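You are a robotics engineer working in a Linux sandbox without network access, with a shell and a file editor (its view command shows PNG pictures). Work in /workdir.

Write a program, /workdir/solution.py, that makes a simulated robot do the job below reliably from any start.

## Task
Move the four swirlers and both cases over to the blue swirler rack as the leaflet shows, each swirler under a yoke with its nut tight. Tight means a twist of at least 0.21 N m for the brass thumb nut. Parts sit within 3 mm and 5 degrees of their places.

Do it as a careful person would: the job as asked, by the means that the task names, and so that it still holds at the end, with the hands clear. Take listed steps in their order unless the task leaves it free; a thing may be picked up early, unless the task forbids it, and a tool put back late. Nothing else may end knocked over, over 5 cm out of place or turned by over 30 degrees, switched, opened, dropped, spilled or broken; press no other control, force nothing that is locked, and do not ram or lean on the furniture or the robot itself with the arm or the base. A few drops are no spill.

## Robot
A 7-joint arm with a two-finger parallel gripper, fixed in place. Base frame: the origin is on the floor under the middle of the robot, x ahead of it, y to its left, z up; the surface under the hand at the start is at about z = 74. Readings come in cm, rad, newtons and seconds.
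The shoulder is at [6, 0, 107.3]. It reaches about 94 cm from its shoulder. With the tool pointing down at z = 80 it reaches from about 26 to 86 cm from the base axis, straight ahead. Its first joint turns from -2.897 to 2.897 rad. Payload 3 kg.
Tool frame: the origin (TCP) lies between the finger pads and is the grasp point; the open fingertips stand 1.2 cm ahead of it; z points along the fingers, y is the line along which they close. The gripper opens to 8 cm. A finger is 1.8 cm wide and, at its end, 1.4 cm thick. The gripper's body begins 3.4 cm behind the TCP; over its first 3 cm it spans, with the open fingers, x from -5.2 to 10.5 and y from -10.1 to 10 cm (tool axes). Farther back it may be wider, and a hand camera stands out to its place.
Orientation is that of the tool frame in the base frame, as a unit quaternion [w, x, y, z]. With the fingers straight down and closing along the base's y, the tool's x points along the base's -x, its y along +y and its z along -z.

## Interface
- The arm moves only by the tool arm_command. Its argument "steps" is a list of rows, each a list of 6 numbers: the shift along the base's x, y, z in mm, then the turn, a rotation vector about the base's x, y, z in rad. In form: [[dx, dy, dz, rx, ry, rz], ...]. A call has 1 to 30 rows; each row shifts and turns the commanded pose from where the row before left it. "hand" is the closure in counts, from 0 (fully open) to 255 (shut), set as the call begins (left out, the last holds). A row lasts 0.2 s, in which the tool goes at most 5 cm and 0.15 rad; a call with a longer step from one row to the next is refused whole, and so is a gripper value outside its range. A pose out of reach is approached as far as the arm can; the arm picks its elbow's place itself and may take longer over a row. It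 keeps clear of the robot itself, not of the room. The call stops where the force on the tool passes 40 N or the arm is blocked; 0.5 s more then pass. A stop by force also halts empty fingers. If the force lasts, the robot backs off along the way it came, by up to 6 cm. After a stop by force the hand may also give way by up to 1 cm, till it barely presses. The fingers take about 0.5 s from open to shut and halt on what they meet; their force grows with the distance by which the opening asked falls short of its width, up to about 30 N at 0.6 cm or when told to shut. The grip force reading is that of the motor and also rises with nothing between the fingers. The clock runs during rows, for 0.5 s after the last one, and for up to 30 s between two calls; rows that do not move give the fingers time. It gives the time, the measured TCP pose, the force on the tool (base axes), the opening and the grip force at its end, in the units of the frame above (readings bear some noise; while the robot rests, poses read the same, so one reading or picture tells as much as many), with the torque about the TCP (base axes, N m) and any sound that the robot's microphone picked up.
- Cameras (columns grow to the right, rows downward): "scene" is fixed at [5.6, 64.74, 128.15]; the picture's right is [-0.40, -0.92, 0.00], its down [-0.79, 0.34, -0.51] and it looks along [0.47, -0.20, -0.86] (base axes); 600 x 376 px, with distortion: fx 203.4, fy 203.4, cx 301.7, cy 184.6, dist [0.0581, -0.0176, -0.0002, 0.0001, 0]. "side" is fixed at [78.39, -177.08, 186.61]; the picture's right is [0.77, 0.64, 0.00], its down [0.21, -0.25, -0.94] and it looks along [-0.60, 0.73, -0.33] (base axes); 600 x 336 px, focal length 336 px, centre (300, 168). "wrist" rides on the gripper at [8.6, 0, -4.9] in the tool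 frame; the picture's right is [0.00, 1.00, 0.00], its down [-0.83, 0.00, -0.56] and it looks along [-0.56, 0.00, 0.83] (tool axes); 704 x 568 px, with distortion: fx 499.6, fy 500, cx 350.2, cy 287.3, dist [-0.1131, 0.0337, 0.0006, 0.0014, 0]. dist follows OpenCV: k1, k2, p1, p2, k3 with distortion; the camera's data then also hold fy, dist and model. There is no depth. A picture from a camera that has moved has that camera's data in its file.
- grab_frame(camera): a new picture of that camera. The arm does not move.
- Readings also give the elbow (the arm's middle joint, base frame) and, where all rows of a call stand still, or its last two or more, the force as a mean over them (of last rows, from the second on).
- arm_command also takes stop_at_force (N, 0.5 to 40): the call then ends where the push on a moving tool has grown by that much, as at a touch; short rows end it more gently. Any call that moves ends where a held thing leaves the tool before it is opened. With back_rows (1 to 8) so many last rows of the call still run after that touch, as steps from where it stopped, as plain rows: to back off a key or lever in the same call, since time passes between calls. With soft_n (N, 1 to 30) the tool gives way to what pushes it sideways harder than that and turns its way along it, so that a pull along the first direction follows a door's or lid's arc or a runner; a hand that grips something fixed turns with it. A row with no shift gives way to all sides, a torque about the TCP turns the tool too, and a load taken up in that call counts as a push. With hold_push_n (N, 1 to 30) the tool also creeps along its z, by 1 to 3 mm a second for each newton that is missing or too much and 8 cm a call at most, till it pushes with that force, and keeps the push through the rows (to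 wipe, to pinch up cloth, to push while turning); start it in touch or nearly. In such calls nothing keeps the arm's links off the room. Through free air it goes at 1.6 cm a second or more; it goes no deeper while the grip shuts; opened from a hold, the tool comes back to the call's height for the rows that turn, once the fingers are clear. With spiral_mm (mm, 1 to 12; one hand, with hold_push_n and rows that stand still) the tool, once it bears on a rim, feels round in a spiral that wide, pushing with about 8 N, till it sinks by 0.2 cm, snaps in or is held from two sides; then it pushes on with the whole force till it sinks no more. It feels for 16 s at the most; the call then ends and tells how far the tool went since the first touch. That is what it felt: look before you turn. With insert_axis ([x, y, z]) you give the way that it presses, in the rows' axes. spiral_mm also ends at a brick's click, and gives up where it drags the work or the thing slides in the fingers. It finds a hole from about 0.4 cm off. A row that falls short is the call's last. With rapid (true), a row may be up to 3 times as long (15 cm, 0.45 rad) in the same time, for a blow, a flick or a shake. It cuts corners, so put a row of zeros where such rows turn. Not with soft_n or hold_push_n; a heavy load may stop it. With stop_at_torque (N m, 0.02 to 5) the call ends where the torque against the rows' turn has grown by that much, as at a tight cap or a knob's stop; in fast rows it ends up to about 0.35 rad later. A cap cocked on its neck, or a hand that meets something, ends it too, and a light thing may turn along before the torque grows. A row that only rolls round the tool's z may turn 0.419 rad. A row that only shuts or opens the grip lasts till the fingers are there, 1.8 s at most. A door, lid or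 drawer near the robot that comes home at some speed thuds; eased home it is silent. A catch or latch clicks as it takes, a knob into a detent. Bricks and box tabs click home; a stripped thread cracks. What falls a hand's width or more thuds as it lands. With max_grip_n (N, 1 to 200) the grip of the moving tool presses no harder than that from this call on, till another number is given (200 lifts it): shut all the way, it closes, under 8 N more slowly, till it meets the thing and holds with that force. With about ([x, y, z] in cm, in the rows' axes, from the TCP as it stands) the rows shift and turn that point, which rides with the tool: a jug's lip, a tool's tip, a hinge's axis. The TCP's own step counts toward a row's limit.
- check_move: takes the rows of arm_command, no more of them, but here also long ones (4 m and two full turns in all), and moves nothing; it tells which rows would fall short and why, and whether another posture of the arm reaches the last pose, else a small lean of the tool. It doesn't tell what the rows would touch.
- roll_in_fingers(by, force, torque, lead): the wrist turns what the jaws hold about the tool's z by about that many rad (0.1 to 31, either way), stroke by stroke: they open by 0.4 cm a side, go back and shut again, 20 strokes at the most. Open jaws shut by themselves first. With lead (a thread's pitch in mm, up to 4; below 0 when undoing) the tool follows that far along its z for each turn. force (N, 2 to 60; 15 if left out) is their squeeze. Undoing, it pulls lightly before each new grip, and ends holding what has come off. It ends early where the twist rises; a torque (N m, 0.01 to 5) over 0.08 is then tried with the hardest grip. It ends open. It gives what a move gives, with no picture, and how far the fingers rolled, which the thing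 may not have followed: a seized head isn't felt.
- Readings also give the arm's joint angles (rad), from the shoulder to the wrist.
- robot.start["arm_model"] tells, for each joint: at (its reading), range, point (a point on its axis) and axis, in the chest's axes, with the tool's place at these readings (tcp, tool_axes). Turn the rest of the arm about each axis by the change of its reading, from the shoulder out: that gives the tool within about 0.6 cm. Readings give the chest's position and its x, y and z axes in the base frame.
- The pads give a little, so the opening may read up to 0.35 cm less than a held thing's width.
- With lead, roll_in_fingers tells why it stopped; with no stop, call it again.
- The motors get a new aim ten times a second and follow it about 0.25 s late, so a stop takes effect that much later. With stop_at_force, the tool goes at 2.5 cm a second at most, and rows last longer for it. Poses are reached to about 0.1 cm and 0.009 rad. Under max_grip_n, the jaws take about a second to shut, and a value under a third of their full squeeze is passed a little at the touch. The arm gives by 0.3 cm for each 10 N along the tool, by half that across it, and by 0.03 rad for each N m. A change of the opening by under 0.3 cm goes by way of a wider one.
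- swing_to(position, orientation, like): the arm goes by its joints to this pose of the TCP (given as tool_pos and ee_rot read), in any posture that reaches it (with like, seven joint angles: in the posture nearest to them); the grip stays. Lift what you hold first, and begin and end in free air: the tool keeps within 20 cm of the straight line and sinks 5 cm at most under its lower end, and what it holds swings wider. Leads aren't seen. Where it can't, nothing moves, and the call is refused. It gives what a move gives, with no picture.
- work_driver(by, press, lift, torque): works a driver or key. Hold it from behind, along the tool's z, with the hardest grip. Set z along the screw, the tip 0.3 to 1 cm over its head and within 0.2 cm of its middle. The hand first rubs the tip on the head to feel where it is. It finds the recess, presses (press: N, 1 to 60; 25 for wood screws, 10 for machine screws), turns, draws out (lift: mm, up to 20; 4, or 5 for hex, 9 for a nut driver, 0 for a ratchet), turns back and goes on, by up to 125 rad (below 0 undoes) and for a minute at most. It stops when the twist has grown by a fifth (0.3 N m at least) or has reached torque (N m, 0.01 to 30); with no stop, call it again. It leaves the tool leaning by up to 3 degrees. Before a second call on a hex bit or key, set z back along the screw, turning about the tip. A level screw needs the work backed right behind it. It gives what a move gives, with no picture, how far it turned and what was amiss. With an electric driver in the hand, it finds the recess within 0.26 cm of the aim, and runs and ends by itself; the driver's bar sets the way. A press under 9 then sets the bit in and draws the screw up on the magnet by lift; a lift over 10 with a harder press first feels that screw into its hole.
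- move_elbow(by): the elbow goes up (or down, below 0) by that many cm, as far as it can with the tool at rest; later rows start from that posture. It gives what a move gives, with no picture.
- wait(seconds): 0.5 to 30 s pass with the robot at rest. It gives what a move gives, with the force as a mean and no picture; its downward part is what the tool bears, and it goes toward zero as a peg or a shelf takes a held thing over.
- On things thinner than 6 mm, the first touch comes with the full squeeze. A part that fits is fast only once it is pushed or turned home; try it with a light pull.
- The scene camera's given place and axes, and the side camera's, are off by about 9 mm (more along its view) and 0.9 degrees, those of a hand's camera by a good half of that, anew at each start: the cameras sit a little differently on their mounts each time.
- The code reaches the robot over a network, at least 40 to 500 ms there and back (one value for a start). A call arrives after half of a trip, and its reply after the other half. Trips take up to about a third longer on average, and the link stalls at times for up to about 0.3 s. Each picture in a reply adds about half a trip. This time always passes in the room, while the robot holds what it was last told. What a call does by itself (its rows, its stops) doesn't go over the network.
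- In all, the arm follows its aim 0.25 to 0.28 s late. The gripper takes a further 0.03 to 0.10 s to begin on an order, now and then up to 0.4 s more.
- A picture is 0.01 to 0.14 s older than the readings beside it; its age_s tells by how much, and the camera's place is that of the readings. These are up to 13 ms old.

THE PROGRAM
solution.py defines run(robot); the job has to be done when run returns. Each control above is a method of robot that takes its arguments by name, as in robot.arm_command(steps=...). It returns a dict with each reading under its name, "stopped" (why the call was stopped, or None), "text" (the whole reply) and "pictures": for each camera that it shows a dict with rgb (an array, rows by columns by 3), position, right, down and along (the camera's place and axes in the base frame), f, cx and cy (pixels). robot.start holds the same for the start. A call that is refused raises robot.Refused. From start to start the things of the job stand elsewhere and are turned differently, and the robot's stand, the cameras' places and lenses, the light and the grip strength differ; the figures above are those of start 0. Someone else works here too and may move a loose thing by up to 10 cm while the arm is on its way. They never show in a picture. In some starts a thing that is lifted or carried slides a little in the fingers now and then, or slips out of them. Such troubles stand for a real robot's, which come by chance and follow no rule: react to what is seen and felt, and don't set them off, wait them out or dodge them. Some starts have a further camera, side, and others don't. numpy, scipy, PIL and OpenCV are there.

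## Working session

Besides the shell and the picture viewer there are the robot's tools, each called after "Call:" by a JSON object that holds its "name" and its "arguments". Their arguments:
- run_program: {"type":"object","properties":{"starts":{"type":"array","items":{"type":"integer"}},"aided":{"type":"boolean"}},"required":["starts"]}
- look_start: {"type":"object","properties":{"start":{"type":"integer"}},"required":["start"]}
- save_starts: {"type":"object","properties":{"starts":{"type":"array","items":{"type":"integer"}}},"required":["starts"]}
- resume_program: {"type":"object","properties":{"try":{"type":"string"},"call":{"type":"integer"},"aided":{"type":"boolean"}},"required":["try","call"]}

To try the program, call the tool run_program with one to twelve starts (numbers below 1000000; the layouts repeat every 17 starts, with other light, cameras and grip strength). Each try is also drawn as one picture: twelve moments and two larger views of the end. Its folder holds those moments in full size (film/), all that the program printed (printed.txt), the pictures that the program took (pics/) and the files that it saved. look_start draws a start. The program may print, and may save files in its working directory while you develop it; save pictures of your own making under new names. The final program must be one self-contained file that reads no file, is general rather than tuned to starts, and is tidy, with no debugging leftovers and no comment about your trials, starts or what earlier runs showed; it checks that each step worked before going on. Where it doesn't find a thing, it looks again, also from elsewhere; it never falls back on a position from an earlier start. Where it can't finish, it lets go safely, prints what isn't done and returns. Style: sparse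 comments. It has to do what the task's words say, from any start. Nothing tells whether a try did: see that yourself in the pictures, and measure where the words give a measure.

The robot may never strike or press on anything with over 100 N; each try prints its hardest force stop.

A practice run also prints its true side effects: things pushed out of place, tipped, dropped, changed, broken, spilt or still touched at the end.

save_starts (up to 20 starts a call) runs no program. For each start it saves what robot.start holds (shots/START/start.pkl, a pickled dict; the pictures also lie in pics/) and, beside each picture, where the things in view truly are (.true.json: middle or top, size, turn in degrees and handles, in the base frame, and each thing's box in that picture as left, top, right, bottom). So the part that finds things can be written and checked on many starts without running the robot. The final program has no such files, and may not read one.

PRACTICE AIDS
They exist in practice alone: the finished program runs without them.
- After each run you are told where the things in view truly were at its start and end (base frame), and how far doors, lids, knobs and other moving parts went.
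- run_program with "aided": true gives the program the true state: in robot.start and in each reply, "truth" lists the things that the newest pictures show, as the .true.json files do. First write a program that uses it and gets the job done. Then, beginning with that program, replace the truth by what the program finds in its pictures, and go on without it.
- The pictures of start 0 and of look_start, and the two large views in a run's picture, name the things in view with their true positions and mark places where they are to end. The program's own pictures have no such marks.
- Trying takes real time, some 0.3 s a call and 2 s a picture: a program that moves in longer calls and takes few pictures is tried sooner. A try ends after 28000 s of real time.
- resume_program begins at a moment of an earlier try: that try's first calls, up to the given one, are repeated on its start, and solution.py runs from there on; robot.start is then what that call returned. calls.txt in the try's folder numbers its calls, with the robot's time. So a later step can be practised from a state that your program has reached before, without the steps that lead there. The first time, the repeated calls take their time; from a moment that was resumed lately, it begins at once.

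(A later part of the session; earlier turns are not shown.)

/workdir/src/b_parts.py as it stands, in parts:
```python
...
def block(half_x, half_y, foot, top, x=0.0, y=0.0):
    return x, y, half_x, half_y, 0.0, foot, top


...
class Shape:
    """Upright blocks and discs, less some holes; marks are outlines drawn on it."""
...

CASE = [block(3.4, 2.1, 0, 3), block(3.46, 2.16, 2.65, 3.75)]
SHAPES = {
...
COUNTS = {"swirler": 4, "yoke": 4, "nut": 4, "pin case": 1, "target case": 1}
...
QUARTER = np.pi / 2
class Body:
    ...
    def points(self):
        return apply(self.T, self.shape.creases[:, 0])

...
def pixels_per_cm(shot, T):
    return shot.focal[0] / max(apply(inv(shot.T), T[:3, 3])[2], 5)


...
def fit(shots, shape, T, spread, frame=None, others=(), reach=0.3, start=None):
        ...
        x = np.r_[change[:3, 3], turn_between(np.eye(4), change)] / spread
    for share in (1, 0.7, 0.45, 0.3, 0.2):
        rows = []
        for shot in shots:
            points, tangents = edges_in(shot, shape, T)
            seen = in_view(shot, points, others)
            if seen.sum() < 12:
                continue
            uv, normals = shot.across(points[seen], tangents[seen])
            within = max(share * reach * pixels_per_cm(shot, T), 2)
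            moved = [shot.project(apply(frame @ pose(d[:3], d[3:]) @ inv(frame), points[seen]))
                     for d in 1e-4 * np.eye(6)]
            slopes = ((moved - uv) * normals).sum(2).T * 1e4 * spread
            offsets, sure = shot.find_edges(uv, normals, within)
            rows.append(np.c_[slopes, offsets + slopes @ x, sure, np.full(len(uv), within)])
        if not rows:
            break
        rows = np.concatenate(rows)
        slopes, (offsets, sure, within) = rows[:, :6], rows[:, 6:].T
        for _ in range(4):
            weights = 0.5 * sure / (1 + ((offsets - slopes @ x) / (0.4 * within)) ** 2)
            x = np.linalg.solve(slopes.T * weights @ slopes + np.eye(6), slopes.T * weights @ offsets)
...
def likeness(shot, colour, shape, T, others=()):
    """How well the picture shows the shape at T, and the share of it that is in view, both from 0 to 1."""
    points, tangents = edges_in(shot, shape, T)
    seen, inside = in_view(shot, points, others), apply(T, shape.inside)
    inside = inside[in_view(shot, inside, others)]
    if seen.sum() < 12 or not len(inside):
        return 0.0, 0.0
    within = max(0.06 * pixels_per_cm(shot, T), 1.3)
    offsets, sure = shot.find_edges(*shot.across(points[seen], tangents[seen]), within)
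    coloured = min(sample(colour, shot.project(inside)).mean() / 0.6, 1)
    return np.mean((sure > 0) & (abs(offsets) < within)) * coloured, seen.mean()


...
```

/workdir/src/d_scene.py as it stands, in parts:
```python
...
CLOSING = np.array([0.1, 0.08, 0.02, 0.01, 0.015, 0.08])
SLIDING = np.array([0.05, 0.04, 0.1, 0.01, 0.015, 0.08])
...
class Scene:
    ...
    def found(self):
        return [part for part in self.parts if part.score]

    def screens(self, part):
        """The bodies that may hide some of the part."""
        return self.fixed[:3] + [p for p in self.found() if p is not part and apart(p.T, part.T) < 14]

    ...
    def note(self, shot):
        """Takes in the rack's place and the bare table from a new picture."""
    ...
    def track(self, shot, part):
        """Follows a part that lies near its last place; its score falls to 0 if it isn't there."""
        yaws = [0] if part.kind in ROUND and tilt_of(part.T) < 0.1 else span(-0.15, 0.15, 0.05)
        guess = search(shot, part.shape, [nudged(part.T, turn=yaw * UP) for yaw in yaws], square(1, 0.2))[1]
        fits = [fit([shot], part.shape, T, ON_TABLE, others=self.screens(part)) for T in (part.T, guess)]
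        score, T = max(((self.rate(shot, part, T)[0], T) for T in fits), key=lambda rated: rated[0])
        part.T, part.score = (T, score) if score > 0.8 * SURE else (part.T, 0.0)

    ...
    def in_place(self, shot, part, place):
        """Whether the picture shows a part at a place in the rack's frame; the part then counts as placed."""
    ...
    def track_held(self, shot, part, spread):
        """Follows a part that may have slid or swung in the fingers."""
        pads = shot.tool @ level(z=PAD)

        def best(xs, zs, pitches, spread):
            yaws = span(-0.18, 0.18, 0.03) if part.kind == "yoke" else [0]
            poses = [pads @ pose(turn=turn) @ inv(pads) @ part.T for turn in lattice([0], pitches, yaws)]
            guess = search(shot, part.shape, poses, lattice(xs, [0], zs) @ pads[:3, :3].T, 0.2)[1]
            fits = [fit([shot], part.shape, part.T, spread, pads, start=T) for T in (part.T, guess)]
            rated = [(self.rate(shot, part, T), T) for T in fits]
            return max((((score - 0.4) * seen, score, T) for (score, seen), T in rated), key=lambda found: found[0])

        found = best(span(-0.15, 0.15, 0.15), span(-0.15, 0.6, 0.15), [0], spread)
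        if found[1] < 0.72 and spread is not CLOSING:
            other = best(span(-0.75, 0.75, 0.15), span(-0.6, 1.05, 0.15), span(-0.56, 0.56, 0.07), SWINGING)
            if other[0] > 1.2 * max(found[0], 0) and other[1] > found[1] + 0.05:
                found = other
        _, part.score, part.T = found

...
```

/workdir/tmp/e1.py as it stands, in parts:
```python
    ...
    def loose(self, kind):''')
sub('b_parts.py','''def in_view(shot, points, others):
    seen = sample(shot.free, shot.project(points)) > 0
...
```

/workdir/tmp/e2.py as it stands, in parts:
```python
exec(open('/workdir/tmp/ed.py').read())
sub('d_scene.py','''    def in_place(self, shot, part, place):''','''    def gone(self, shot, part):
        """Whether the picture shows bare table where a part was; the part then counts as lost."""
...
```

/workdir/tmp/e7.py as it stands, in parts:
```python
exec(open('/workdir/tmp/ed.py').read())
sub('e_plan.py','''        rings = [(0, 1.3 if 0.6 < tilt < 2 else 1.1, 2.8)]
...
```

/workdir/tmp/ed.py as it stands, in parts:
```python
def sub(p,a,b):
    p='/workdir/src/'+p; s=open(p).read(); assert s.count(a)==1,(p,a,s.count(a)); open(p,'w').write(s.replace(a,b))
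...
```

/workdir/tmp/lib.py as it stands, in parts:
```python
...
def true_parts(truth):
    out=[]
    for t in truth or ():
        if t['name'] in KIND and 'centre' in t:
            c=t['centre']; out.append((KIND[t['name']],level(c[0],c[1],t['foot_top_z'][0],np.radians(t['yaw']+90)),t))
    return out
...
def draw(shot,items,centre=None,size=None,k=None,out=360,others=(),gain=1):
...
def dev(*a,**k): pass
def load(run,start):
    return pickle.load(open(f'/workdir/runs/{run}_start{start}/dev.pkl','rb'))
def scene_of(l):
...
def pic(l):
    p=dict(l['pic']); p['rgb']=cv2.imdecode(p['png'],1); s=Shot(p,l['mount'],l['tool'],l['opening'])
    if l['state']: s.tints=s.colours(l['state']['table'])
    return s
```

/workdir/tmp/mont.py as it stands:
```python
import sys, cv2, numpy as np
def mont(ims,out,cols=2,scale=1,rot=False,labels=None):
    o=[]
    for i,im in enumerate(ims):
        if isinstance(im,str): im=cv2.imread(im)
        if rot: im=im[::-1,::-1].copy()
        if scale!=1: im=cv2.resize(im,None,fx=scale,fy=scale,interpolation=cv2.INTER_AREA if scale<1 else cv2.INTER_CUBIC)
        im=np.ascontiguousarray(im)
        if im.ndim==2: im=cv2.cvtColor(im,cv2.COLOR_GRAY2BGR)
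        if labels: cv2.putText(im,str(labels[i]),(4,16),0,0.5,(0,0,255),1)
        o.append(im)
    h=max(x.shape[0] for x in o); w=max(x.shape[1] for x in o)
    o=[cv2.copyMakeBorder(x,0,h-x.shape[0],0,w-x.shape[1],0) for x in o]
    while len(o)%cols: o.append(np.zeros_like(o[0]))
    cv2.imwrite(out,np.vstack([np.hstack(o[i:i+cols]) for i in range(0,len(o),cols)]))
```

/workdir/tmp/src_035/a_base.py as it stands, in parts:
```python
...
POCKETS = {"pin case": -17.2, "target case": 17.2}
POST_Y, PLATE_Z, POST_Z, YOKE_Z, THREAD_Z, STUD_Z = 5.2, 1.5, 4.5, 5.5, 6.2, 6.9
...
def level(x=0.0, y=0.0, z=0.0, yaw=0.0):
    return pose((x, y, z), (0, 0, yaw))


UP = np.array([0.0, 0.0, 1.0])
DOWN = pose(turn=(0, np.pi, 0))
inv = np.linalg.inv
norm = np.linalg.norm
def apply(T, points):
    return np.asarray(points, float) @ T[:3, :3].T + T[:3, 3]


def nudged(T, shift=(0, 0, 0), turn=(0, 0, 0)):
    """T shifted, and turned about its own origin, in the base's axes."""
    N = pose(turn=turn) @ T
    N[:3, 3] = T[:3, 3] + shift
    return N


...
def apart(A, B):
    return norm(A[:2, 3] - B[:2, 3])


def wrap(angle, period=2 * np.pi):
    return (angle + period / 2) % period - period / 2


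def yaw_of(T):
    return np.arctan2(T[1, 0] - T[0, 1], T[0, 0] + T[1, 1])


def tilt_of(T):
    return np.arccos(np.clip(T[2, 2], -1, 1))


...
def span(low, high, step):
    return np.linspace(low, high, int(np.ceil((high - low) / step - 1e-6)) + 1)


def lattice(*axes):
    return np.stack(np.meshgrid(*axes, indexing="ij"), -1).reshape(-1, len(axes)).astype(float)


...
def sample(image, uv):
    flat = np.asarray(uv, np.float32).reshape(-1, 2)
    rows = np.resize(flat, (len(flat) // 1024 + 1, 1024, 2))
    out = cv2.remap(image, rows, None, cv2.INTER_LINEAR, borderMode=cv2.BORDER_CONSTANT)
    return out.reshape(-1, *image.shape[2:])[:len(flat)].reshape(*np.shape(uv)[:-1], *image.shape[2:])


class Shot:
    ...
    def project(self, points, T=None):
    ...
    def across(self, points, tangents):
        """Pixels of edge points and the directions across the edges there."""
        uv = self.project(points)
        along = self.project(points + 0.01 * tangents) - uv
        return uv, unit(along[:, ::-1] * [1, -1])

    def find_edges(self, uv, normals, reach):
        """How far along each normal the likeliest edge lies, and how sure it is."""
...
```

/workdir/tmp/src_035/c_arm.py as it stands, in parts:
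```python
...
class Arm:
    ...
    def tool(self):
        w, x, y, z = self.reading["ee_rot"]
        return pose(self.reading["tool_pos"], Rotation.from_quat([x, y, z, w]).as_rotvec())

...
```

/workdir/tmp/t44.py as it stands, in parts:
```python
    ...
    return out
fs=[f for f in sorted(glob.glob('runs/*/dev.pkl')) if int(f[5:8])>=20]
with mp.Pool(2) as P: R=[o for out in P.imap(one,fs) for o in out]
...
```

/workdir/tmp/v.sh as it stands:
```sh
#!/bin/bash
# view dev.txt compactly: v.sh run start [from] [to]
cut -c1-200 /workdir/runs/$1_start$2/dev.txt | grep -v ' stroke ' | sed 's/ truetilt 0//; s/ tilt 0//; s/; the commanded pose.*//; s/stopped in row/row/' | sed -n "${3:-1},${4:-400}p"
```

View /workdir/tmp/o.png

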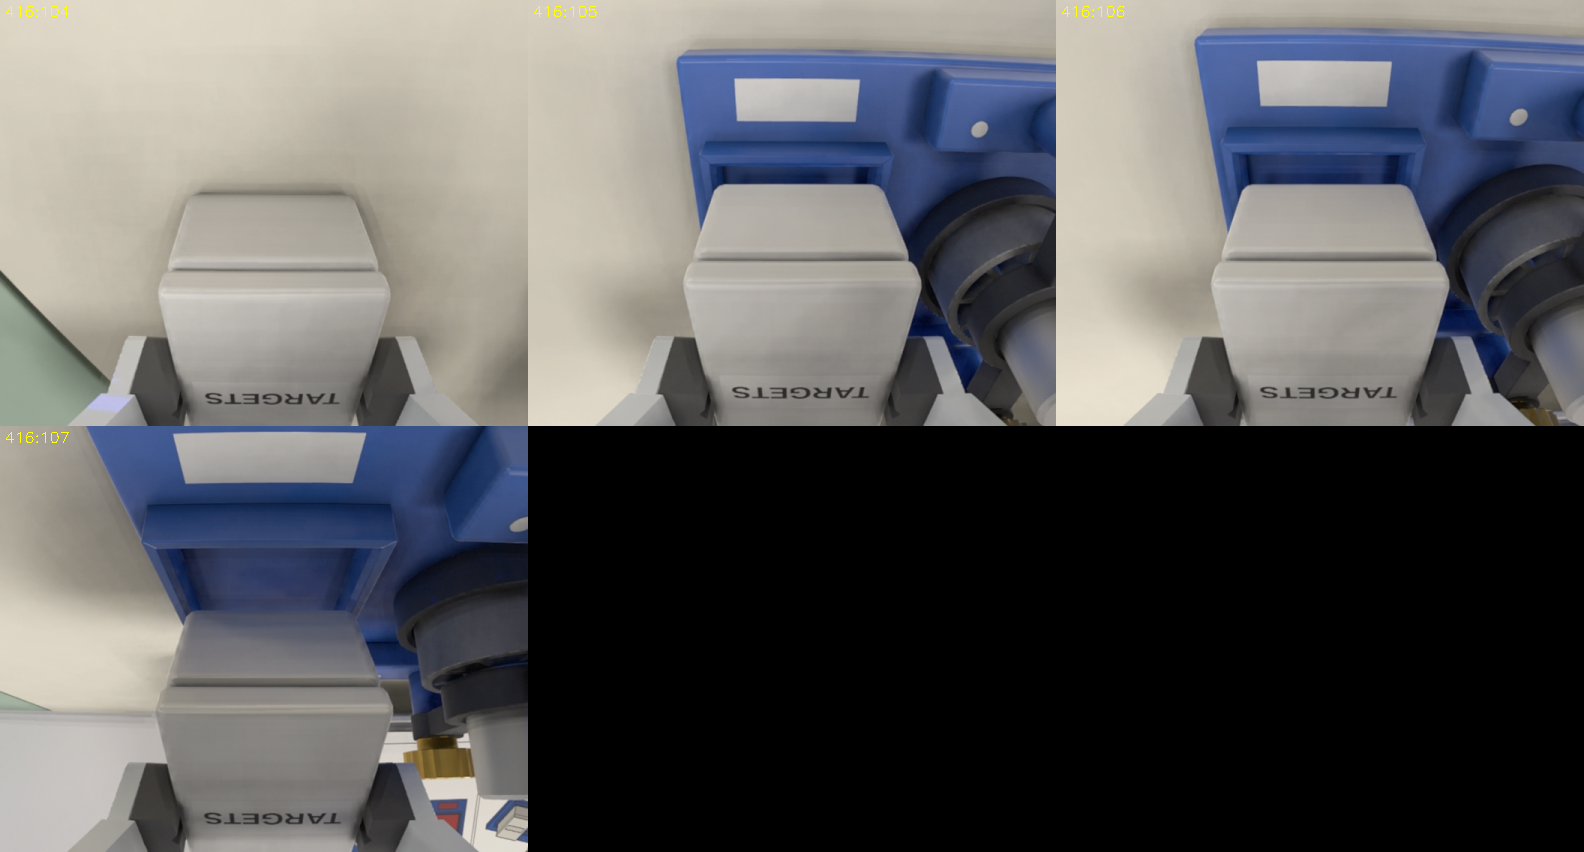

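```bash
cd /workdir && grep -H ' gauge ' runs/02[4-9]*/dev.txt runs/03*/dev.txt | awk '$6>0.45' | sed 's/runs.//; s/.dev.txt:[0-9]*s//; s/ dyaw.*//' | cut -c1-150; cat > tmp/t45.py <<'E'
exec(open('/workdir/tmp/lib.py').read())
D=load('036','416'); ims=[]
for i in (105,106,107):
    l=D['pics'][i]; sc=scene_of(l); s=pic(l); p=sc.held; p.T=s.tool@l['held']
    rate=sc.rate
    def r(shot,part,T):
        o=rate(shot,part,T); e=likeness(shot,np.ones_like(shot.tints['nut']),part.shape,T,sc.screens(part))
        print(i,np.round(o,2),round(e[0],2),(inv(s.tool)@T)[:3,3],round(np.degrees(tilt_of(DOWN@inv(s.tool)@T)))); ims.append(draw(s,[(p.shape,T)],centre=apply(s.tool,(2,0,1)),k=0.7,out=400)); return o
    sc.rate=r; sc.track_held(s,p,SLIDING)
ims+=[ims[0]*0]*(-len(ims)%4)
cv2.imwrite('tmp/o.png',np.vstack([np.hstack(ims[i:i+4]) for i in range(0,len(ims),4)]))
E
python3 tmp/t45.py
```

```text
025_start70 c227 p59 gauge 0.86 0.52 | yoke [-10.15 -0.22 9.09] tilt 2 err [-0.01 -0.01 0.12] truetilt 1
029_start207 c149 p40 gauge 0.83 0.49 | yoke [3.35 0.07 9.03] tilt 1 err [0.00 0.06 0.07] truetilt 1
029_start213 c170 p46 gauge 0.78 0.50 | yoke [3.30 0.12 9.00] tilt 0 err [-0.03 0.08 0.11] truetilt 2
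029_start219 c205 p56 gauge 0.86 0.47 | yoke [3.48 -0.08 9.17] tilt 1 err [0.01 -0.05 0.12] truetilt 1
030_start108 c632 p87 gauge 0.42 0.49 | target case [17.47 -0.16 5.44] tilt 3 err [-0.01 -0.06 0.16] truetilt 0
035_start403 c106 p30 gauge 0.75 1.07 | swirler [-10.39 -0.05 5.76] tilt 9
035_start403 c108 p31 gauge 0.84 0.65 | swirler [-10.57 0.19 6.41] tilt 6
035_start405 c632 p83 gauge 0.98 0.48 | target case [25.68 16.82 1.83] tilt 4
035_start411 c148 p40 gauge 0.85 0.53 | yoke [3.30 -0.02 8.89] tilt 0
035_start413 c149 p40 gauge 0.87 0.56 | yoke [3.54 -0.12 8.91] tilt 0
036_start416 c185 p53 gauge 0.73 0.73 | yoke [10.15 0.28 8.77] tilt 4
036_start416 c686 p105 gauge 0.76 0.50 | target case [17.15 -0.19 5.29] tilt 4
036_start416 c688 p106 gauge 0.86 3.20 | target case [17.07 -0.52 4.23] tilt 30Traceback (most recent call last):
  File "/workdir/tmp/t45.py", line 4, in <module>
    l=D['pics'][i]; sc=scene_of(l); s=pic(l); p=sc.held; p.T=s.tool@l['held']
                                                                    ~^^^^^^^^
KeyError: 'held'
```

View /workdir/tmp/o.png

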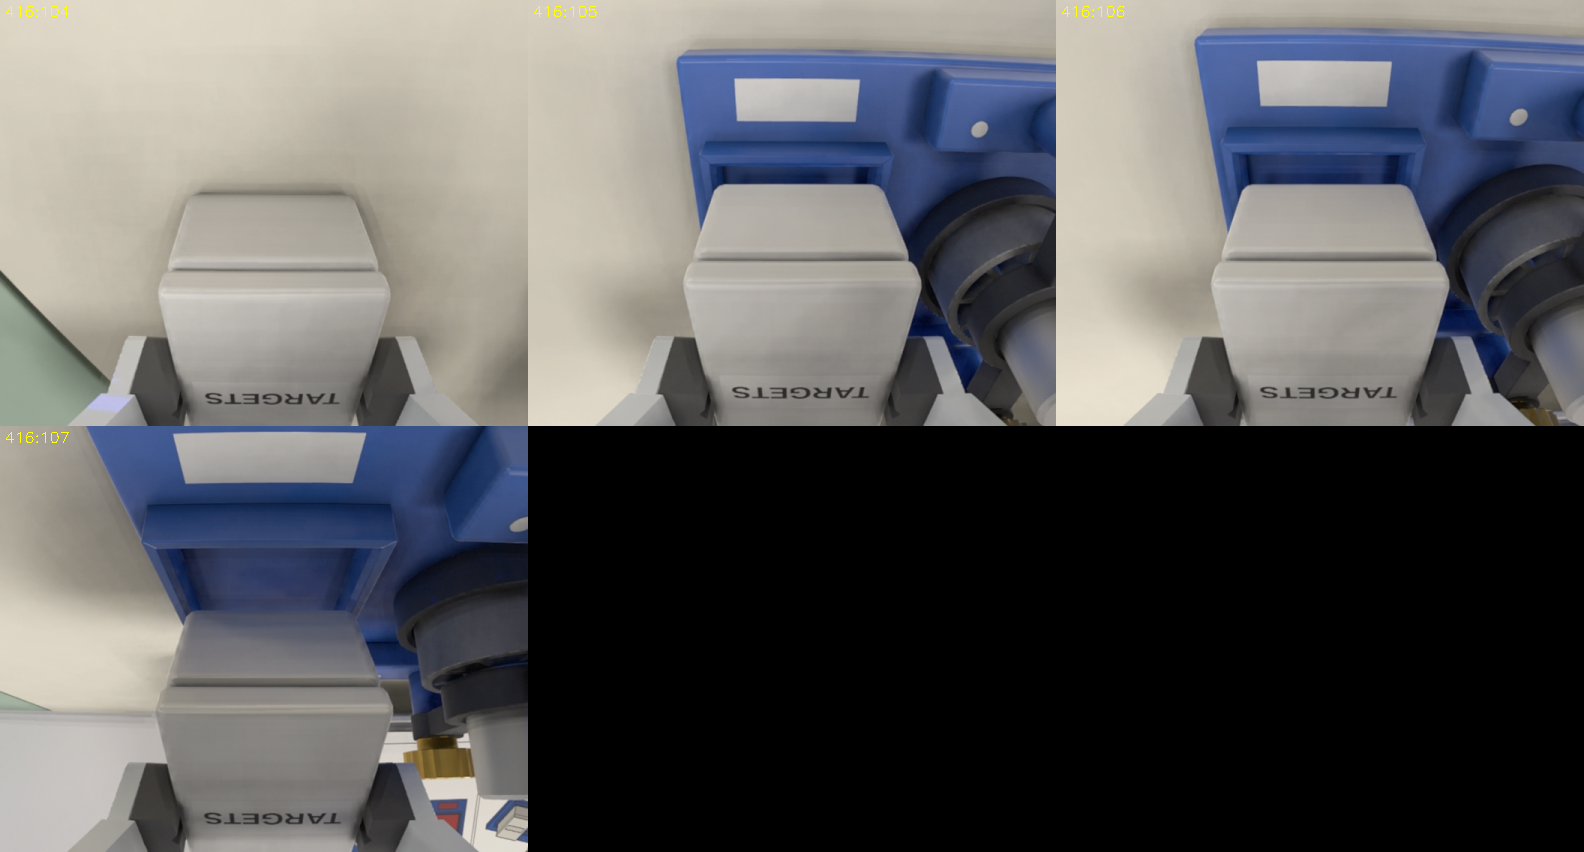

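```bash
cd /workdir && sed -i "s/l\['held'\]/l['state']['held']/; s/(105,106,107)/(105,106)/" tmp/t45.py && python3 tmp/t45.py;  tmp/v.sh 035 403 | grep -E ' c(9[4-9]|1[01][0-9]) '; tmp/v.sh 036 416 | grep -E ' c1[789][0-9] '; grep -H ' gauge ' runs/01[3-9]*/dev.txt runs/02[0-3]*/dev.txt | awk '$6>0.6' | sed 's/runs.//; s/.dev.txt:[0-9]*s//; s/ dyaw.*//' | cut -c1-150 | head -30
```

```text
105 [0.76 0.62] 0.76 [ 0.433 -0.073  3.572] 5
105 [0.73 0.63] 0.73 [ 0.258 -0.076  3.671] 1
106 [0.64 0.61] 0.64 [ 0.495 -0.101  3.406] 4
106 [0.71 0.65] 0.71 [ 0.48  -0.081  3.785] 4
106 [0.64 0.61] 0.64 [ 0.502 -0.096  3.379] 4
106 [0.86 0.78] 0.86 [ 2.072 -0.053  4.201] 35
121s c94 p26 plan 2.85 [81.56 1.26 79.09 1.88 -0.00 0.90] 2.60 | swirler [-27.91 22.29 3.08]
133s c97 p27 spot 1.00 0.81 0.06 | swirler [-27.96 22.26 3.08]
136s c100 p28 spot 1.00 0.88 0.03 | swirler [-27.94 22.27 3.08]
141s c102 p28 closed 2.56 33.60 [-0.30 -1.20 -0.80]
141s c103 p29 gauge 0.96 0.07 | swirler [-27.96 22.29 3.12]
146s c106 p30 gauge 0.75 1.07 | swirler [-10.39 -0.05 5.76] tilt 9
148s c108 p31 gauge 0.84 0.65 | swirler [-10.57 0.19 6.41] tilt 6
149s c110 p32 gauge 0.87 0.04 | swirler [-10.31 0.13 6.47]
154s c112 p32 lowered 0.21 [0.01 0.16] [-0.30 1.10 0.30]
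161s c118 p33 confirm 0.80 0.05 | swirler [-10.25 0.01 4.58]
161s c119 p33 plan 0.36 [34.83 0.80 75.40 0.87 0.00 -0.00] 3.80 | yoke [8.49 -15.65 0.50]
266s c173 p49 plan 0.17 [46.00 1.48 75.98 0.86 0.02 0.10] 3.80 | yoke [-15.40 -20.28 1.03] tilt 6
270s c176 p50 spot 1.00 0.61 0.23 | yoke [-15.17 -20.28 1.03] tilt 6
274s c179 p51 spot 1.00 0.60 0.08 | yoke [-15.14 -20.26 1.03] tilt 6
280s c181 p51 closed 3.67 36.30 [1.30 -0.60 0.10]
280s c182 p52 gauge 0.53 0.14 | yoke [-15.12 -20.29 1.01] tilt 5
288s c185 p53 gauge 0.73 0.73 | yoke [10.15 0.28 8.77] tilt 4
290s c187 p54 gauge 0.82 0.37 | yoke [10.17 0.10 8.94] tilt 2
292s c189 p55 gauge 0.81 0.08 | yoke [10.10 -0.07 9.11] tilt 1
300s c191 p55 lowered 0.02 [-0.11 0.03] [1.40 0.40 0.20]
306s c197 p56 confirm 0.83 0.09 | yoke [10.13 -0.06 5.00]
306s c198 p56 plan 0.18 [41.58 0.62 75.45 -1.57 -0.00 -0.00] 3.80 | yoke [20.66 -14.51 0.50]
013_start1 c32 p14 gauge [0.83 0.84] 0.06 [-0.00 -0.00 0.00] | swirler [-37.23 -15.75 3.09] tilt 0 err [0.04 0.08 0.03] truetilt 0
013_start11 c32 p14 gauge [0.93 0.92] 0.06 [-0.00 -0.01 0.01] | swirler [-22.44 -11.02 3.09] tilt 0 err [-0.05 0.07 -0.01] truetilt 0
013_start16 c32 p14 gauge [0.87 0.87] 0.07 [-0.01 -0.01 0.05] | swirler [-26.63 -13.04 3.11] tilt 0 err [0.06 0.06 0.05] truetilt 0
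013_start2 c32 p14 gauge [0.96 0.96] 0.08 [0.01 0.01 -0.01] | swirler [-29.36 -3.56 3.08] tilt 0 err [0.10 0.05 0.01] truetilt 0
014_start1 c32 p14 gauge [0.81 0.72] 0.06 [-0.17 -0.25 -0.13] | swirler [-37.25 -15.74 3.10] tilt 1 err [-0.04 0.11 0.03] truetilt 0
014_start1 c35 p15 gauge [0.88 0.92] 0.04 [-0.02 0.00 0.04] | swirler [10.37 -0.12 6.42] tilt 0 err [0.08 -0.00 0.05] truetilt 1
014_start1 c50 p19 gauge [0.84 0.72] 0.06 [-0.16 -0.22 -0.17] | swirler [-32.89 -6.43 3.09] tilt 0 err [-0.04 0.06 0.03] truetilt 0
014_start1 c53 p20 gauge [0.87 0.90] 0.03 [-0.06 0.01 0.13] | swirler [3.31 -0.05 6.45] tilt 0 err [0.03 0.07 -0.01] truetilt 1
014_start1 c68 p24 gauge [0.86 0.88] 0.12 [0.01 0.01 -0.03] | swirler [-26.61 5.06 3.09] tilt 0 err [0.02 0.09 0.02] truetilt 0
014_start1 c71 p25 gauge [0.91 0.90] 0.07 [-0.02 -0.01 0.04] | swirler [-3.29 -0.13 6.66] tilt 1 err [0.02 0.08 0.09] truetilt 0
014_start1 c87 p29 gauge [0.86 0.88] 0.11 [-0.00 -0.00 -0.01] | swirler [-32.26 16.23 3.09] tilt 1 err [0.01 0.11 0.03] truetilt 0
014_start1 c90 p30 gauge [0.89 0.89] 0.06 [-0.02 -0.02 0.08] | swirler [-10.21 0.01 6.21] tilt 1 err [0.05 0.07 -0.05] truetilt 0
014_start1 c107 p34 gauge [0.86 0.85] 0.13 [0.01 -0.00 0.01] | yoke [33.52 -8.96 0.50] tilt 1 err [-0.02 0.07 0.04] truetilt 0
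014_start1 c110 p35 gauge [0.73 0.78] 0.06 [-0.09 -0.01 0.05] | yoke [10.18 -0.05 9.03] tilt 0 err [0.10 0.10 0.07] truetilt 1
014_start1 c128 p39 gauge [0.85 0.85] 0.07 [-0.00 0.00 -0.00] | yoke [-22.27 -15.25 0.50] tilt 0 err [0.02 0.05 0.04] truetilt 0
014_start1 c131 p40 gauge [0.21 0.66] 3.32 [0.18 0.01 0.14] | yoke [3.44 0.37 9.14] tilt 29 err [0.54 0.05 0.28] truetilt 0
014_start1 c138 p42 gauge [0.65 0.70] 0.02 [0.50 0.06 0.22] | yoke [3.47 0.01 9.10] tilt 0 err [0.35 0.03 0.54] truetilt 5
014_start1 c143 p43 gauge [0.56 0.74] 0.99 [0.49 0.02 0.18] | yoke [3.35 0.60 9.34] tilt 6 err [0.93 0.06 0.78] truetilt 6
014_start1 c145 p44 gauge [0.70 0.81] 1.51 [1.47 -0.03 -0.02] | yoke [3.32 1.52 9.13] tilt 1 err [2.33 0.07 0.76] truetilt 11
014_start1 c147 p45 gauge [0.76 0.73] 0.06 [0.49 0.03 0.00] | yoke [3.39 0.09 9.18] tilt 0 err [2.30 0.09 0.82] truetilt 11
014_start1 c206 p68 gauge [0.78 0.83] 0.22 [0.05 0.03 0.16] | yoke [-7.03 -11.83 0.35] tilt 1 err [-0.06 0.01 -0.11] truetilt 0
014_start1 c209 p69 gauge [0.87 0.83] 0.04 [-0.02 -0.02 0.07] | yoke [-29.00 -10.08 1.26] tilt 0 err [0.01 0.08 -0.10] truetilt 1
014_start1 c259 p90 gauge [0.94 0.93] 0.14 [-0.00 0.01 0.01] | yoke [-29.09 -10.15 0.52] tilt 1 err [-0.09 0.03 0.05] truetilt 0
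014_start1 c267 p92 gauge [0.33 0.80] 4.78 [-0.24 0.05 2.14] | yoke [3.60 -0.32 11.25] tilt 25 err [-0.07 0.10 -0.01] truetilt 25
014_start1 c269 p93 gauge [0.77 0.79] 0.11 [-0.02 -0.01 0.03] | yoke [3.44 0.06 9.06] tilt 0 err [-0.06 0.04 -0.00] truetilt 0
014_start1 c274 p94 gauge [0.27 0.83] 5.04 [-0.14 0.03 2.31] | yoke [3.30 -0.32 11.41] tilt 26 err [-0.04 0.07 0.05] truetilt 26
014_start11 c32 p14 gauge [0.96 0.95] 0.06 [-0.00 -0.01 0.01] | swirler [-22.39 -10.98 3.09] tilt 0 err [-0.09 0.07 0.01] truetilt 0
014_start11 c35 p15 gauge [0.99 0.98] 0.06 [-0.01 -0.01 0.03] | swirler [10.13 -0.08 6.42] tilt 0 err [0.02 0.08 -0.06] truetilt 1
014_start11 c55 p21 gauge [0.89 0.72] 0.12 [0.06 -0.26 -0.04] | swirler [-32.13 -5.46 3.09] tilt 0 err [-0.04 0.08 0.01] truetilt 0
014_start11 c58 p22 gauge [0.97 0.98] 0.05 [-0.01 -0.03 0.06] | swirler [3.48 0.01 6.34] tilt 0 err [-0.03 0.08 -0.04] truetilt 0
```

View /workdir/tmp/o.png

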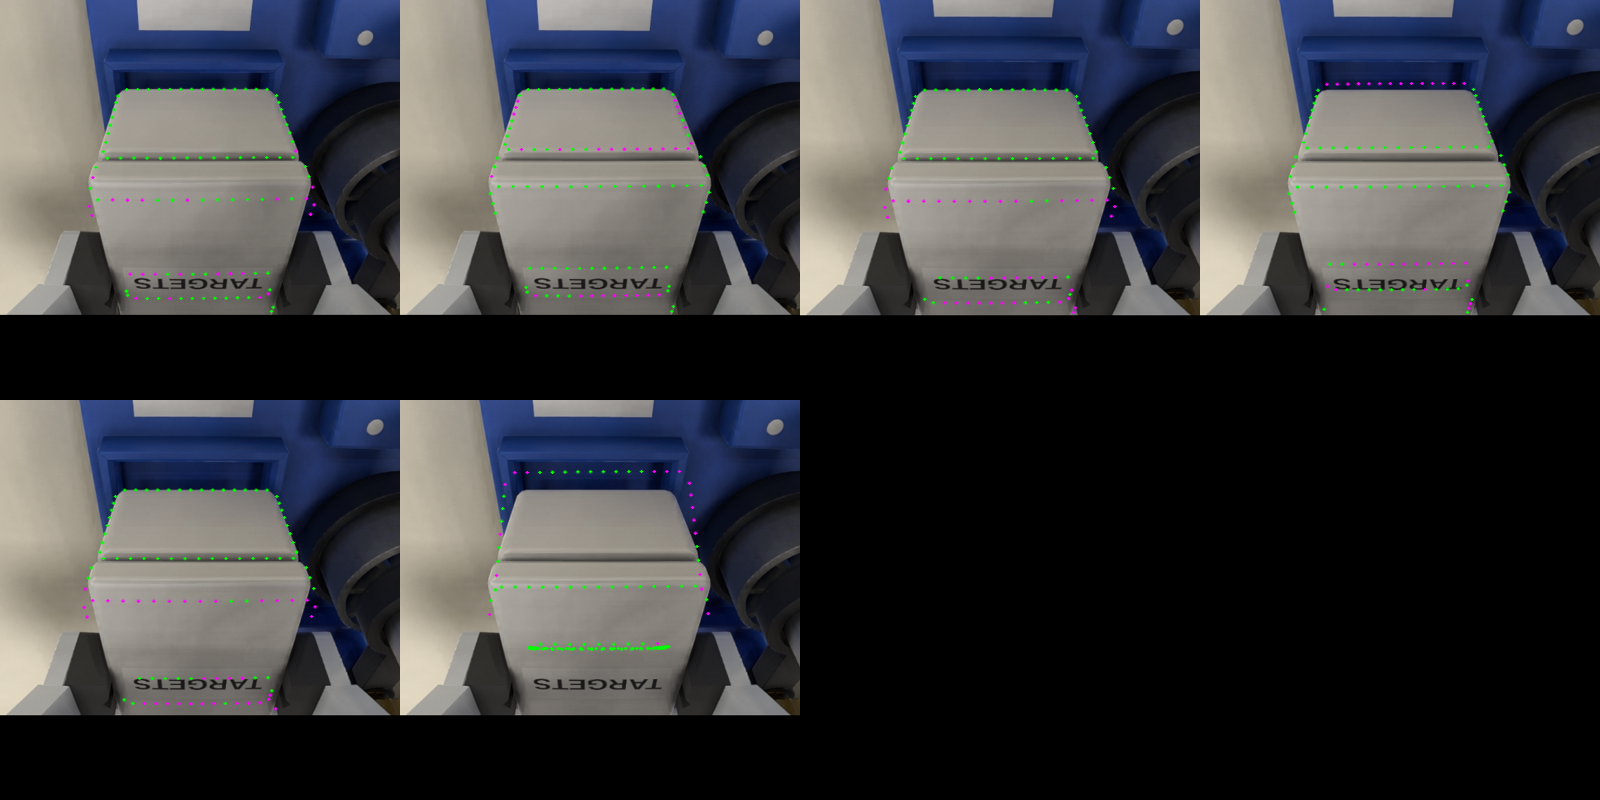

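```bash
cd /workdir && cat > tmp/t46.py <<'E'
exec(open('/workdir/tmp/lib.py').read())
import glob
R=[]
for f in sorted(glob.glob('runs/*/dev.pkl')):
    if int(f[5:8])<20: continue
    run,st=f.split('/')[1].split('_start'); D=load(run,st)
    for name,i,kind,T in D['events']:
        l=D['pics'][i]
        if name in('gauge','spot','confirm') and kind in POCKETS and l.get('state') and 'held' in l['state']:
            R.append((run,st,i,name,kind,T,l))
pickle.dump(R,open('tmp/cases.pkl','wb')); print(len(R),sum(bool(r[6]['truth']) for r in R))
# profile across the near face
P={k:[] for k in POCKETS}; ims=[]
zs=span(-0.6,4.6,0.02)
for run,st,i,name,kind,T,l in R:
    tr=[X for k,X,t in true_parts(l['truth']) if k==kind and t['tilt']<1]
    if not tr or name=='confirm': continue
    s=pic(l); X=tr[0]; e=apply(inv(X),s.T[:3,3])
    if abs(e[0])-3.5>abs(e[1])-2.2: G=lattice([np.sign(e[0])*3.5],span(-1,1,0.1),zs); el=np.arctan2(e[2]-3,abs(e[0])-3.5)
    else: G=lattice(span(-1,1,0.1),[np.sign(e[1])*2.2],zs); el=np.arctan2(e[2]-3,abs(e[1])-2.2)
    im=sample(s.rgb,s.project(apply(X,G))).reshape(21,-1,3)
    P[kind].append((el,im.mean(0)))
rows=[]
for k in P:
    S=sorted(P[k],key=lambda p:p[0]); print([round(s[0],1) for s in S[::8]])
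    im=np.uint8(np.repeat(np.array([s[1] for s in S]),8,0).transpose(1,0,2)[::-1,:,::-1]).copy()
    for z in (0,1,2,3,3.8): y=int(round((4.6-z)/0.02)); im[y,::8]=(0,255,0)
    rows.append(im)
w=min(r.shape[1] for r in rows); cv2.imwrite('tmp/o.png',cv2.resize(np.vstack([r[:,:w] for r in rows]),None,fx=1.6,fy=1.6))
E
export OMP_NUM_THREADS=1 OPENBLAS_NUM_THREADS=1; time python3 tmp/t46.py
```

```text
853 504
[np.float64(0.3), np.float64(0.5), np.float64(0.7), np.float64(0.7), np.float64(0.7), np.float64(0.8), np.float64(0.8), np.float64(0.9), np.float64(0.9), np.float64(0.9), np.float64(0.9), np.float64(1.0), np.float64(1.0), np.float64(1.1), np.float64(1.1), np.float64(1.1), np.float64(1.2), np.float64(1.2), np.float64(1.3)]
[np.float64(0.2), np.float64(0.5), np.float64(0.7), np.float64(0.7), np.float64(0.8), np.float64(0.8), np.float64(0.8), np.float64(0.9), np.float64(0.9), np.float64(0.9), np.float64(1.0), np.float64(1.0), np.float64(1.1), np.float64(1.1), np.float64(1.1), np.float64(1.2)]
real	0m13.169s
user	0m10.135s
sys	0m2.075s
```

View /workdir/tmp/o.png

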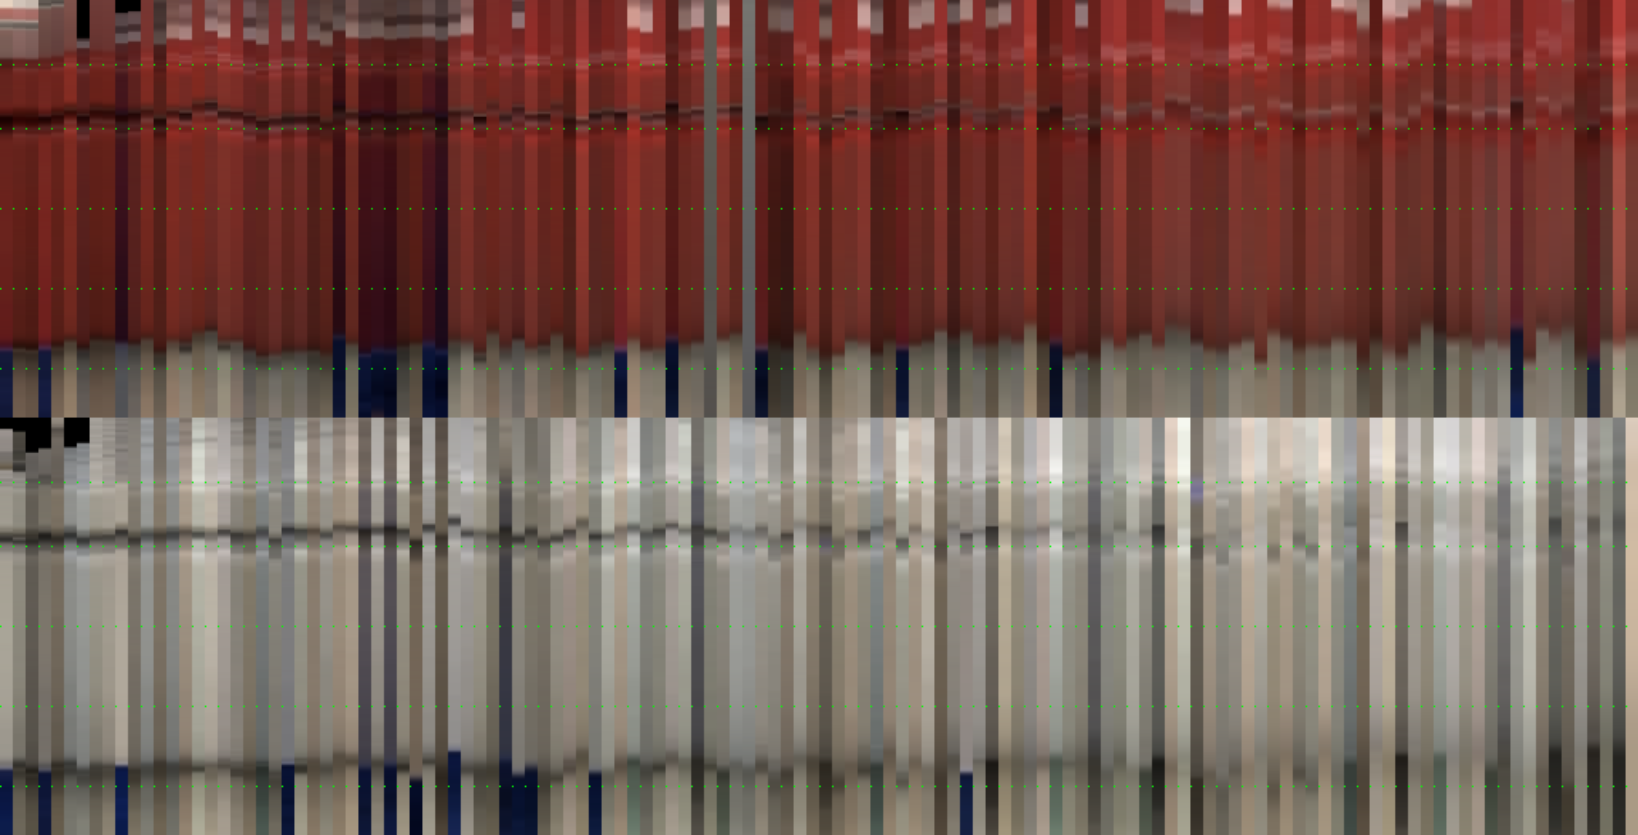

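```bash
cd /workdir && python3 - <<'E'
exec(open('tmp/ed.py').read())
sub('b_parts.py','''    offsets, sure = shot.find_edges(*shot.across(points[seen], tangents[seen]), within)
    coloured = min(sample(colour, shot.project(inside)).mean() / 0.6, 1)
    return np.mean((sure > 0) & (abs(offsets) < within)) * coloured, seen.mean()
''','''    uv, normals = shot.across(points[seen], tangents[seen])
    offsets, sure = shot.find_edges(uv, normals, within)
    crowding = (norm(uv[:, None] - uv, axis=2) < 0.4 * shape.step * pixels_per_cm(shot, T)).sum(1)
    coloured = min(sample(colour, shot.project(inside)).mean() / 0.6, 1)
    return np.average((sure > 0) & (abs(offsets) < within), weights=1 / crowding) * coloured, seen.mean()
''')
E
cat > tmp/t47.py <<'E'
exec(open('/workdir/tmp/lib.py').read())
import multiprocessing as mp
R=[r for r in pickle.load(open('tmp/cases.pkl','rb')) if r[6]['truth']][::2]
V={'old':[block(3.4,2.1,0,3),block(3.46,2.16,2.65,3.75)],
   'a':[block(3.4,2.1,0,3.3),block(3.46,2.16,3.1,3.75)],
   'b':[block(3.32,2.02,0,3.3),block(3.46,2.16,3.1,3.75)],
   'c':[block(3,1.7,0,1),block(3.42,2.12,0.17,3.3),block(3.47,2.17,3.12,3.75)],
   'd':[block(3,1.7,0,1),block(3.4,2.1,0.13,3.3),block(3.46,2.16,3.15,3.72)]}
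SH={k:Shape(v,marks=[block(0.68,1.85,3.8,3.8)]) for k,v in V.items()}
def one(j):
    run,st,i,name,kind,T,l=R[j]; rg=np.random.default_rng(j)
    tr=[(X,t) for k,X,t in true_parts(l['truth']) if k==kind and t['tilt']<2]
    if not tr: return None
    X,t=tr[0]; X[2,3]=t['centre'][2]-1.9; sc=scene_of(l); s=pic(l); sc.note(s); out=[]
    ps=[p for p in sc.parts if p.kind==kind]
    if not ps: return None
    p=ps[0]; sl=rg.choice([0,0.15,0.3,0.45]); d=np.r_[rg.normal(0,0.1,2),0]
    if name=='gauge': name+='H' if X[2,3]>75 else 'C'
    for k,sh in SH.items():
        p.shape=sh; p.score=1
        if name=='spot': p.T=nudged(X,d); p.T[2,3]=sc.z if X[2,3]<74.3 else X[2,3]; sc.track(s,p)
        elif name=='confirm': sc.in_place(s,p,level(POCKETS[kind],0,PLATE_Z,QUARTER))
        elif name=='gaugeC': p.T=nudged(X,0.7*d); sc.track_held(s,p,CLOSING)
        else: p.T=nudged(X,0.3*d+sl*UP); sc.track_held(s,p,SLIDING)
        out.append((apart(p.T,X),abs(p.T[2,3]-X[2,3]),np.degrees(tilt_of(p.T)),abs(np.degrees(wrap(yaw_of(p.T)-yaw_of(X),np.pi))),p.score))
    return name,out
with mp.Pool(2) as P: O=[o for o in P.map(one,range(len(R))) if o]
np.set_printoptions(precision=2)
for name in ('spot','gaugeC','gaugeH','confirm'):
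    A=np.array([o for n,o in O if n==name]); print(name,len(A))
    for j,k in enumerate(V): print(f' {k:4}',A[:,j].mean(0),'max',A[:,j,:4].max(0),'score pct',np.percentile(A[:,j,4],[0,5,25]))
E
export OMP_NUM_THREADS=1 OPENBLAS_NUM_THREADS=1; time python3 tmp/t47.py
```

```text
spot 82
 old  [0.08 0.03 0.   0.3  0.9 ] max [0.24 0.07 0.   0.75] score pct [0.64 0.78 0.86]
 a    [0.08 0.03 0.   0.31 0.93] max [0.24 0.07 0.   1.13] score pct [0.76 0.81 0.89]
 b    [0.07 0.03 0.   0.29 0.85] max [0.19 0.07 0.   1.01] score pct [0.67 0.73 0.81]
 c    [0.07 0.03 0.   0.3  0.91] max [0.15 0.07 0.   0.95] score pct [0.77 0.82 0.88]
 d    [0.07 0.03 0.   0.29 0.92] max [0.14 0.07 0.   0.72] score pct [0.71 0.8  0.89]
gaugeC 39
 old  [0.11 0.03 0.78 0.39 0.83] max [0.23 0.09 2.27 2.24] score pct [0.09 0.64 0.83]
 a    [0.09 0.02 0.58 0.39 0.88] max [0.2  0.07 1.55 2.34] score pct [0.09 0.74 0.86]
 b    [0.1  0.03 0.68 0.45 0.8 ] max [0.23 0.08 1.55 2.15] score pct [0.08 0.65 0.79]
 c    [0.08 0.02 0.64 0.36 0.89] max [0.32 0.07 2.54 1.83] score pct [0.09 0.71 0.88]
 d    [0.07 0.03 0.54 0.27 0.88] max [0.19 0.08 1.3  1.03] score pct [0.09 0.73 0.87]
gaugeH 32
 old  [0.08 0.1  0.96 0.39 0.77] max [0.17 0.25 4.3  2.13] score pct [0.18 0.34 0.75]
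 a    [0.08 0.09 0.87 0.36 0.83] max [0.18 0.26 3.55 1.22] score pct [0.18 0.34 0.82]
 b    [0.1  0.11 0.74 0.39 0.76] max [0.27 0.31 2.14 0.96] score pct [0.18 0.32 0.76]
 c    [0.08 0.05 0.72 0.35 0.82] max [0.19 0.15 2.22 1.26] score pct [0.18 0.32 0.78]
 d    [0.09 0.08 0.82 0.35 0.84] max [0.21 0.19 1.93 1.04] score pct [0.18 0.3  0.84]
confirm 93
 old  [0.07 0.02 0.   0.25 0.92] max [0.17 0.07 0.   0.7 ] score pct [0.75 0.82 0.88]
 a    [0.07 0.02 0.   0.25 0.87] max [0.17 0.07 0.   0.7 ] score pct [0.65 0.71 0.79]
 b    [0.07 0.02 0.   0.24 0.82] max [0.18 0.07 0.   0.7 ] score pct [0.58 0.67 0.74]
 c    [0.07 0.02 0.   0.25 0.87] max [0.17 0.07 0.   0.7 ] score pct [0.63 0.72 0.79]
 d    [0.07 0.02 0.   0.26 0.86] max [0.17 0.07 0.   0.7 ] score pct [0.63 0.69 0.79]
real	0m44.453s
user	1m23.441s
sys	0m0.479s
```

```bash
cd /workdir && python3 - <<'E'
exec(open('tmp/ed.py').read())
sub('b_parts.py','CASE = [block(3.4, 2.1, 0, 3), block(3.46, 2.16, 2.65, 3.75)]','CASE = [block(3, 1.7, 0, 1), block(3.41, 2.11, 0.15, 3.3), block(3.46, 2.16, 3.13, 3.75)]')
sub('d_scene.py','other[1] > found[1] + 0.05:','other[1] > max(found[1] + 0.05, 0.65):')
E
cat > tmp/t48.py <<'E'
exec(open('/workdir/tmp/lib.py').read())
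import multiprocessing as mp,glob
old={'dev':dev}
for f in sorted(glob.glob('tmp/src_035/[a-z]_*.py')): exec(open(f).read(),old)
def one(f):
    run,st=f.split('/')[1].split('_start'); D=load(run,st); out=[]
    for name,i,kind,T in D['events']:
        l=D['pics'][i]
        if name in('gauge','spot','confirm','locate') and (i%3==0 or name=='locate'):
            sc=scene_of(l); s=pic(l); ps=[p for p in sc.parts if p.kind==kind]
            if not ps: continue
            p=sc.held if name=='gauge' else min(ps,key=lambda p:apart(p.T,T)); p.T=T
            out.append((name,kind,old['likeness'](s,s.tints[kind],old['SHAPES'][kind],T,sc.screens(p))[0],sc.rate(s,p,T)[0]))
    return out
fs=[f for f in sorted(glob.glob('runs/*/dev.pkl')) if int(f[5:8])>=28]
with mp.Pool(2) as P: R=[o for out in P.imap(one,fs) for o in out]
np.set_printoptions(precision=2)
for name in ('spot','gauge','confirm','locate'):
    for k in COUNTS:
        A=np.array([r[2:] for r in R if r[:2]==(name,k) and r[2]>0.4])
        if len(A): print(name,k,len(A),'old',np.percentile(A[:,0],[0,5,50]),'new',np.percentile(A[:,1],[0,5,50]),'diff',np.percentile(A[:,1]-A[:,0],[0,50,100]))
E
export OMP_NUM_THREADS=1 OPENBLAS_NUM_THREADS=1; time python3 tmp/t48.py; tmp/v.sh 036 416 | head -8;  python3 tmp/show.py 0.6 036:416:7,8,9,17,18,19,50,51
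```

```text
spot swirler 151 old [0.69 0.82 0.88] new [0.7  0.83 0.89] diff [-0.01  0.01  0.04]
spot yoke 138 old [0.6  0.82 0.88] new [0.59 0.82 0.87] diff [-0.02  0.    0.04]
spot nut 104 old [0.67 0.85 0.92] new [0.64 0.85 0.92] diff [-0.03  0.    0.03]
spot pin case 26 old [0.72 0.76 0.93] new [0.75 0.78 0.97] diff [-0.04  0.02  0.12]
spot target case 30 old [0.69 0.81 0.88] new [0.67 0.73 0.92] diff [-0.23  0.04  0.11]
gauge swirler 134 old [0.75 0.86 0.92] new [0.74 0.86 0.92] diff [-0.01 -0.    0.06]
gauge yoke 103 old [0.71 0.76 0.83] new [0.71 0.76 0.83] diff [-0.02 -0.    0.03]
gauge nut 133 old [0.65 0.81 0.92] new [0.68 0.81 0.92] diff [-0.02 -0.    0.03]
gauge pin case 34 old [0.67 0.72 0.83] new [0.41 0.6  0.81] diff [-0.45 -0.04  0.16]
gauge target case 33 old [0.42 0.47 0.87] new [0.19 0.29 0.67] diff [-0.67 -0.18  0.1 ]
confirm swirler 138 old [0.64 0.67 0.82] new [0.64 0.67 0.82] diff [-0.02  0.    0.02]
confirm yoke 163 old [0.47 0.63 0.78] new [0.49 0.62 0.77] diff [-0.04  0.    0.03]
confirm nut 223 old [0.79 0.87 0.93] new [0.81 0.88 0.93] diff [-0.01  0.    0.03]
confirm pin case 11 old [0.8  0.82 0.89] new [0.76 0.78 0.87] diff [-0.04 -0.01  0.05]
confirm target case 51 old [0.76 0.79 0.87] new [0.68 0.7  0.79] diff [-0.15 -0.08  0.04]
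locate swirler 20 old [0.75 0.79 0.87] new [0.76 0.79 0.88] diff [-0.01  0.01  0.03]
locate yoke 11 old [0.67 0.71 0.86] new [0.58 0.62 0.87] diff [-0.2   0.    0.01]
locate nut 19 old [0.43 0.7  0.92] new [0.42 0.7  0.92] diff [-0.01  0.    0.01]
locate pin case 8 old [0.82 0.83 0.88] new [0.81 0.83 0.91] diff [-0.04  0.02  0.1 ]
locate target case 1 old [0.67 0.67 0.67] new [0.71 0.71 0.71] diff [0.04 0.04 0.04]
51s c32 p12 seek yoke 1
54s c35 p13 seek yoke 1
58s c38 p14 seek yoke 1
62s c41 p15 seek yoke 1
66s c44 p16 seek yoke 1
80s c53 p19 locate 3 0.56 | yoke [-15.43 -20.61 1.03] tilt 6
80s c54 p19 plan 0.01 [64.98 1.58 79.25 -0.01 -0.00 -0.00] 2.60 | swirler [-32.41 -10.07 3.08]
88s c57 p20 spot 1.00 0.91 0.02 | swirler [-32.43 -10.07 3.08]
real	0m42.744s
user	1m20.425s
sys	0m1.023s
```

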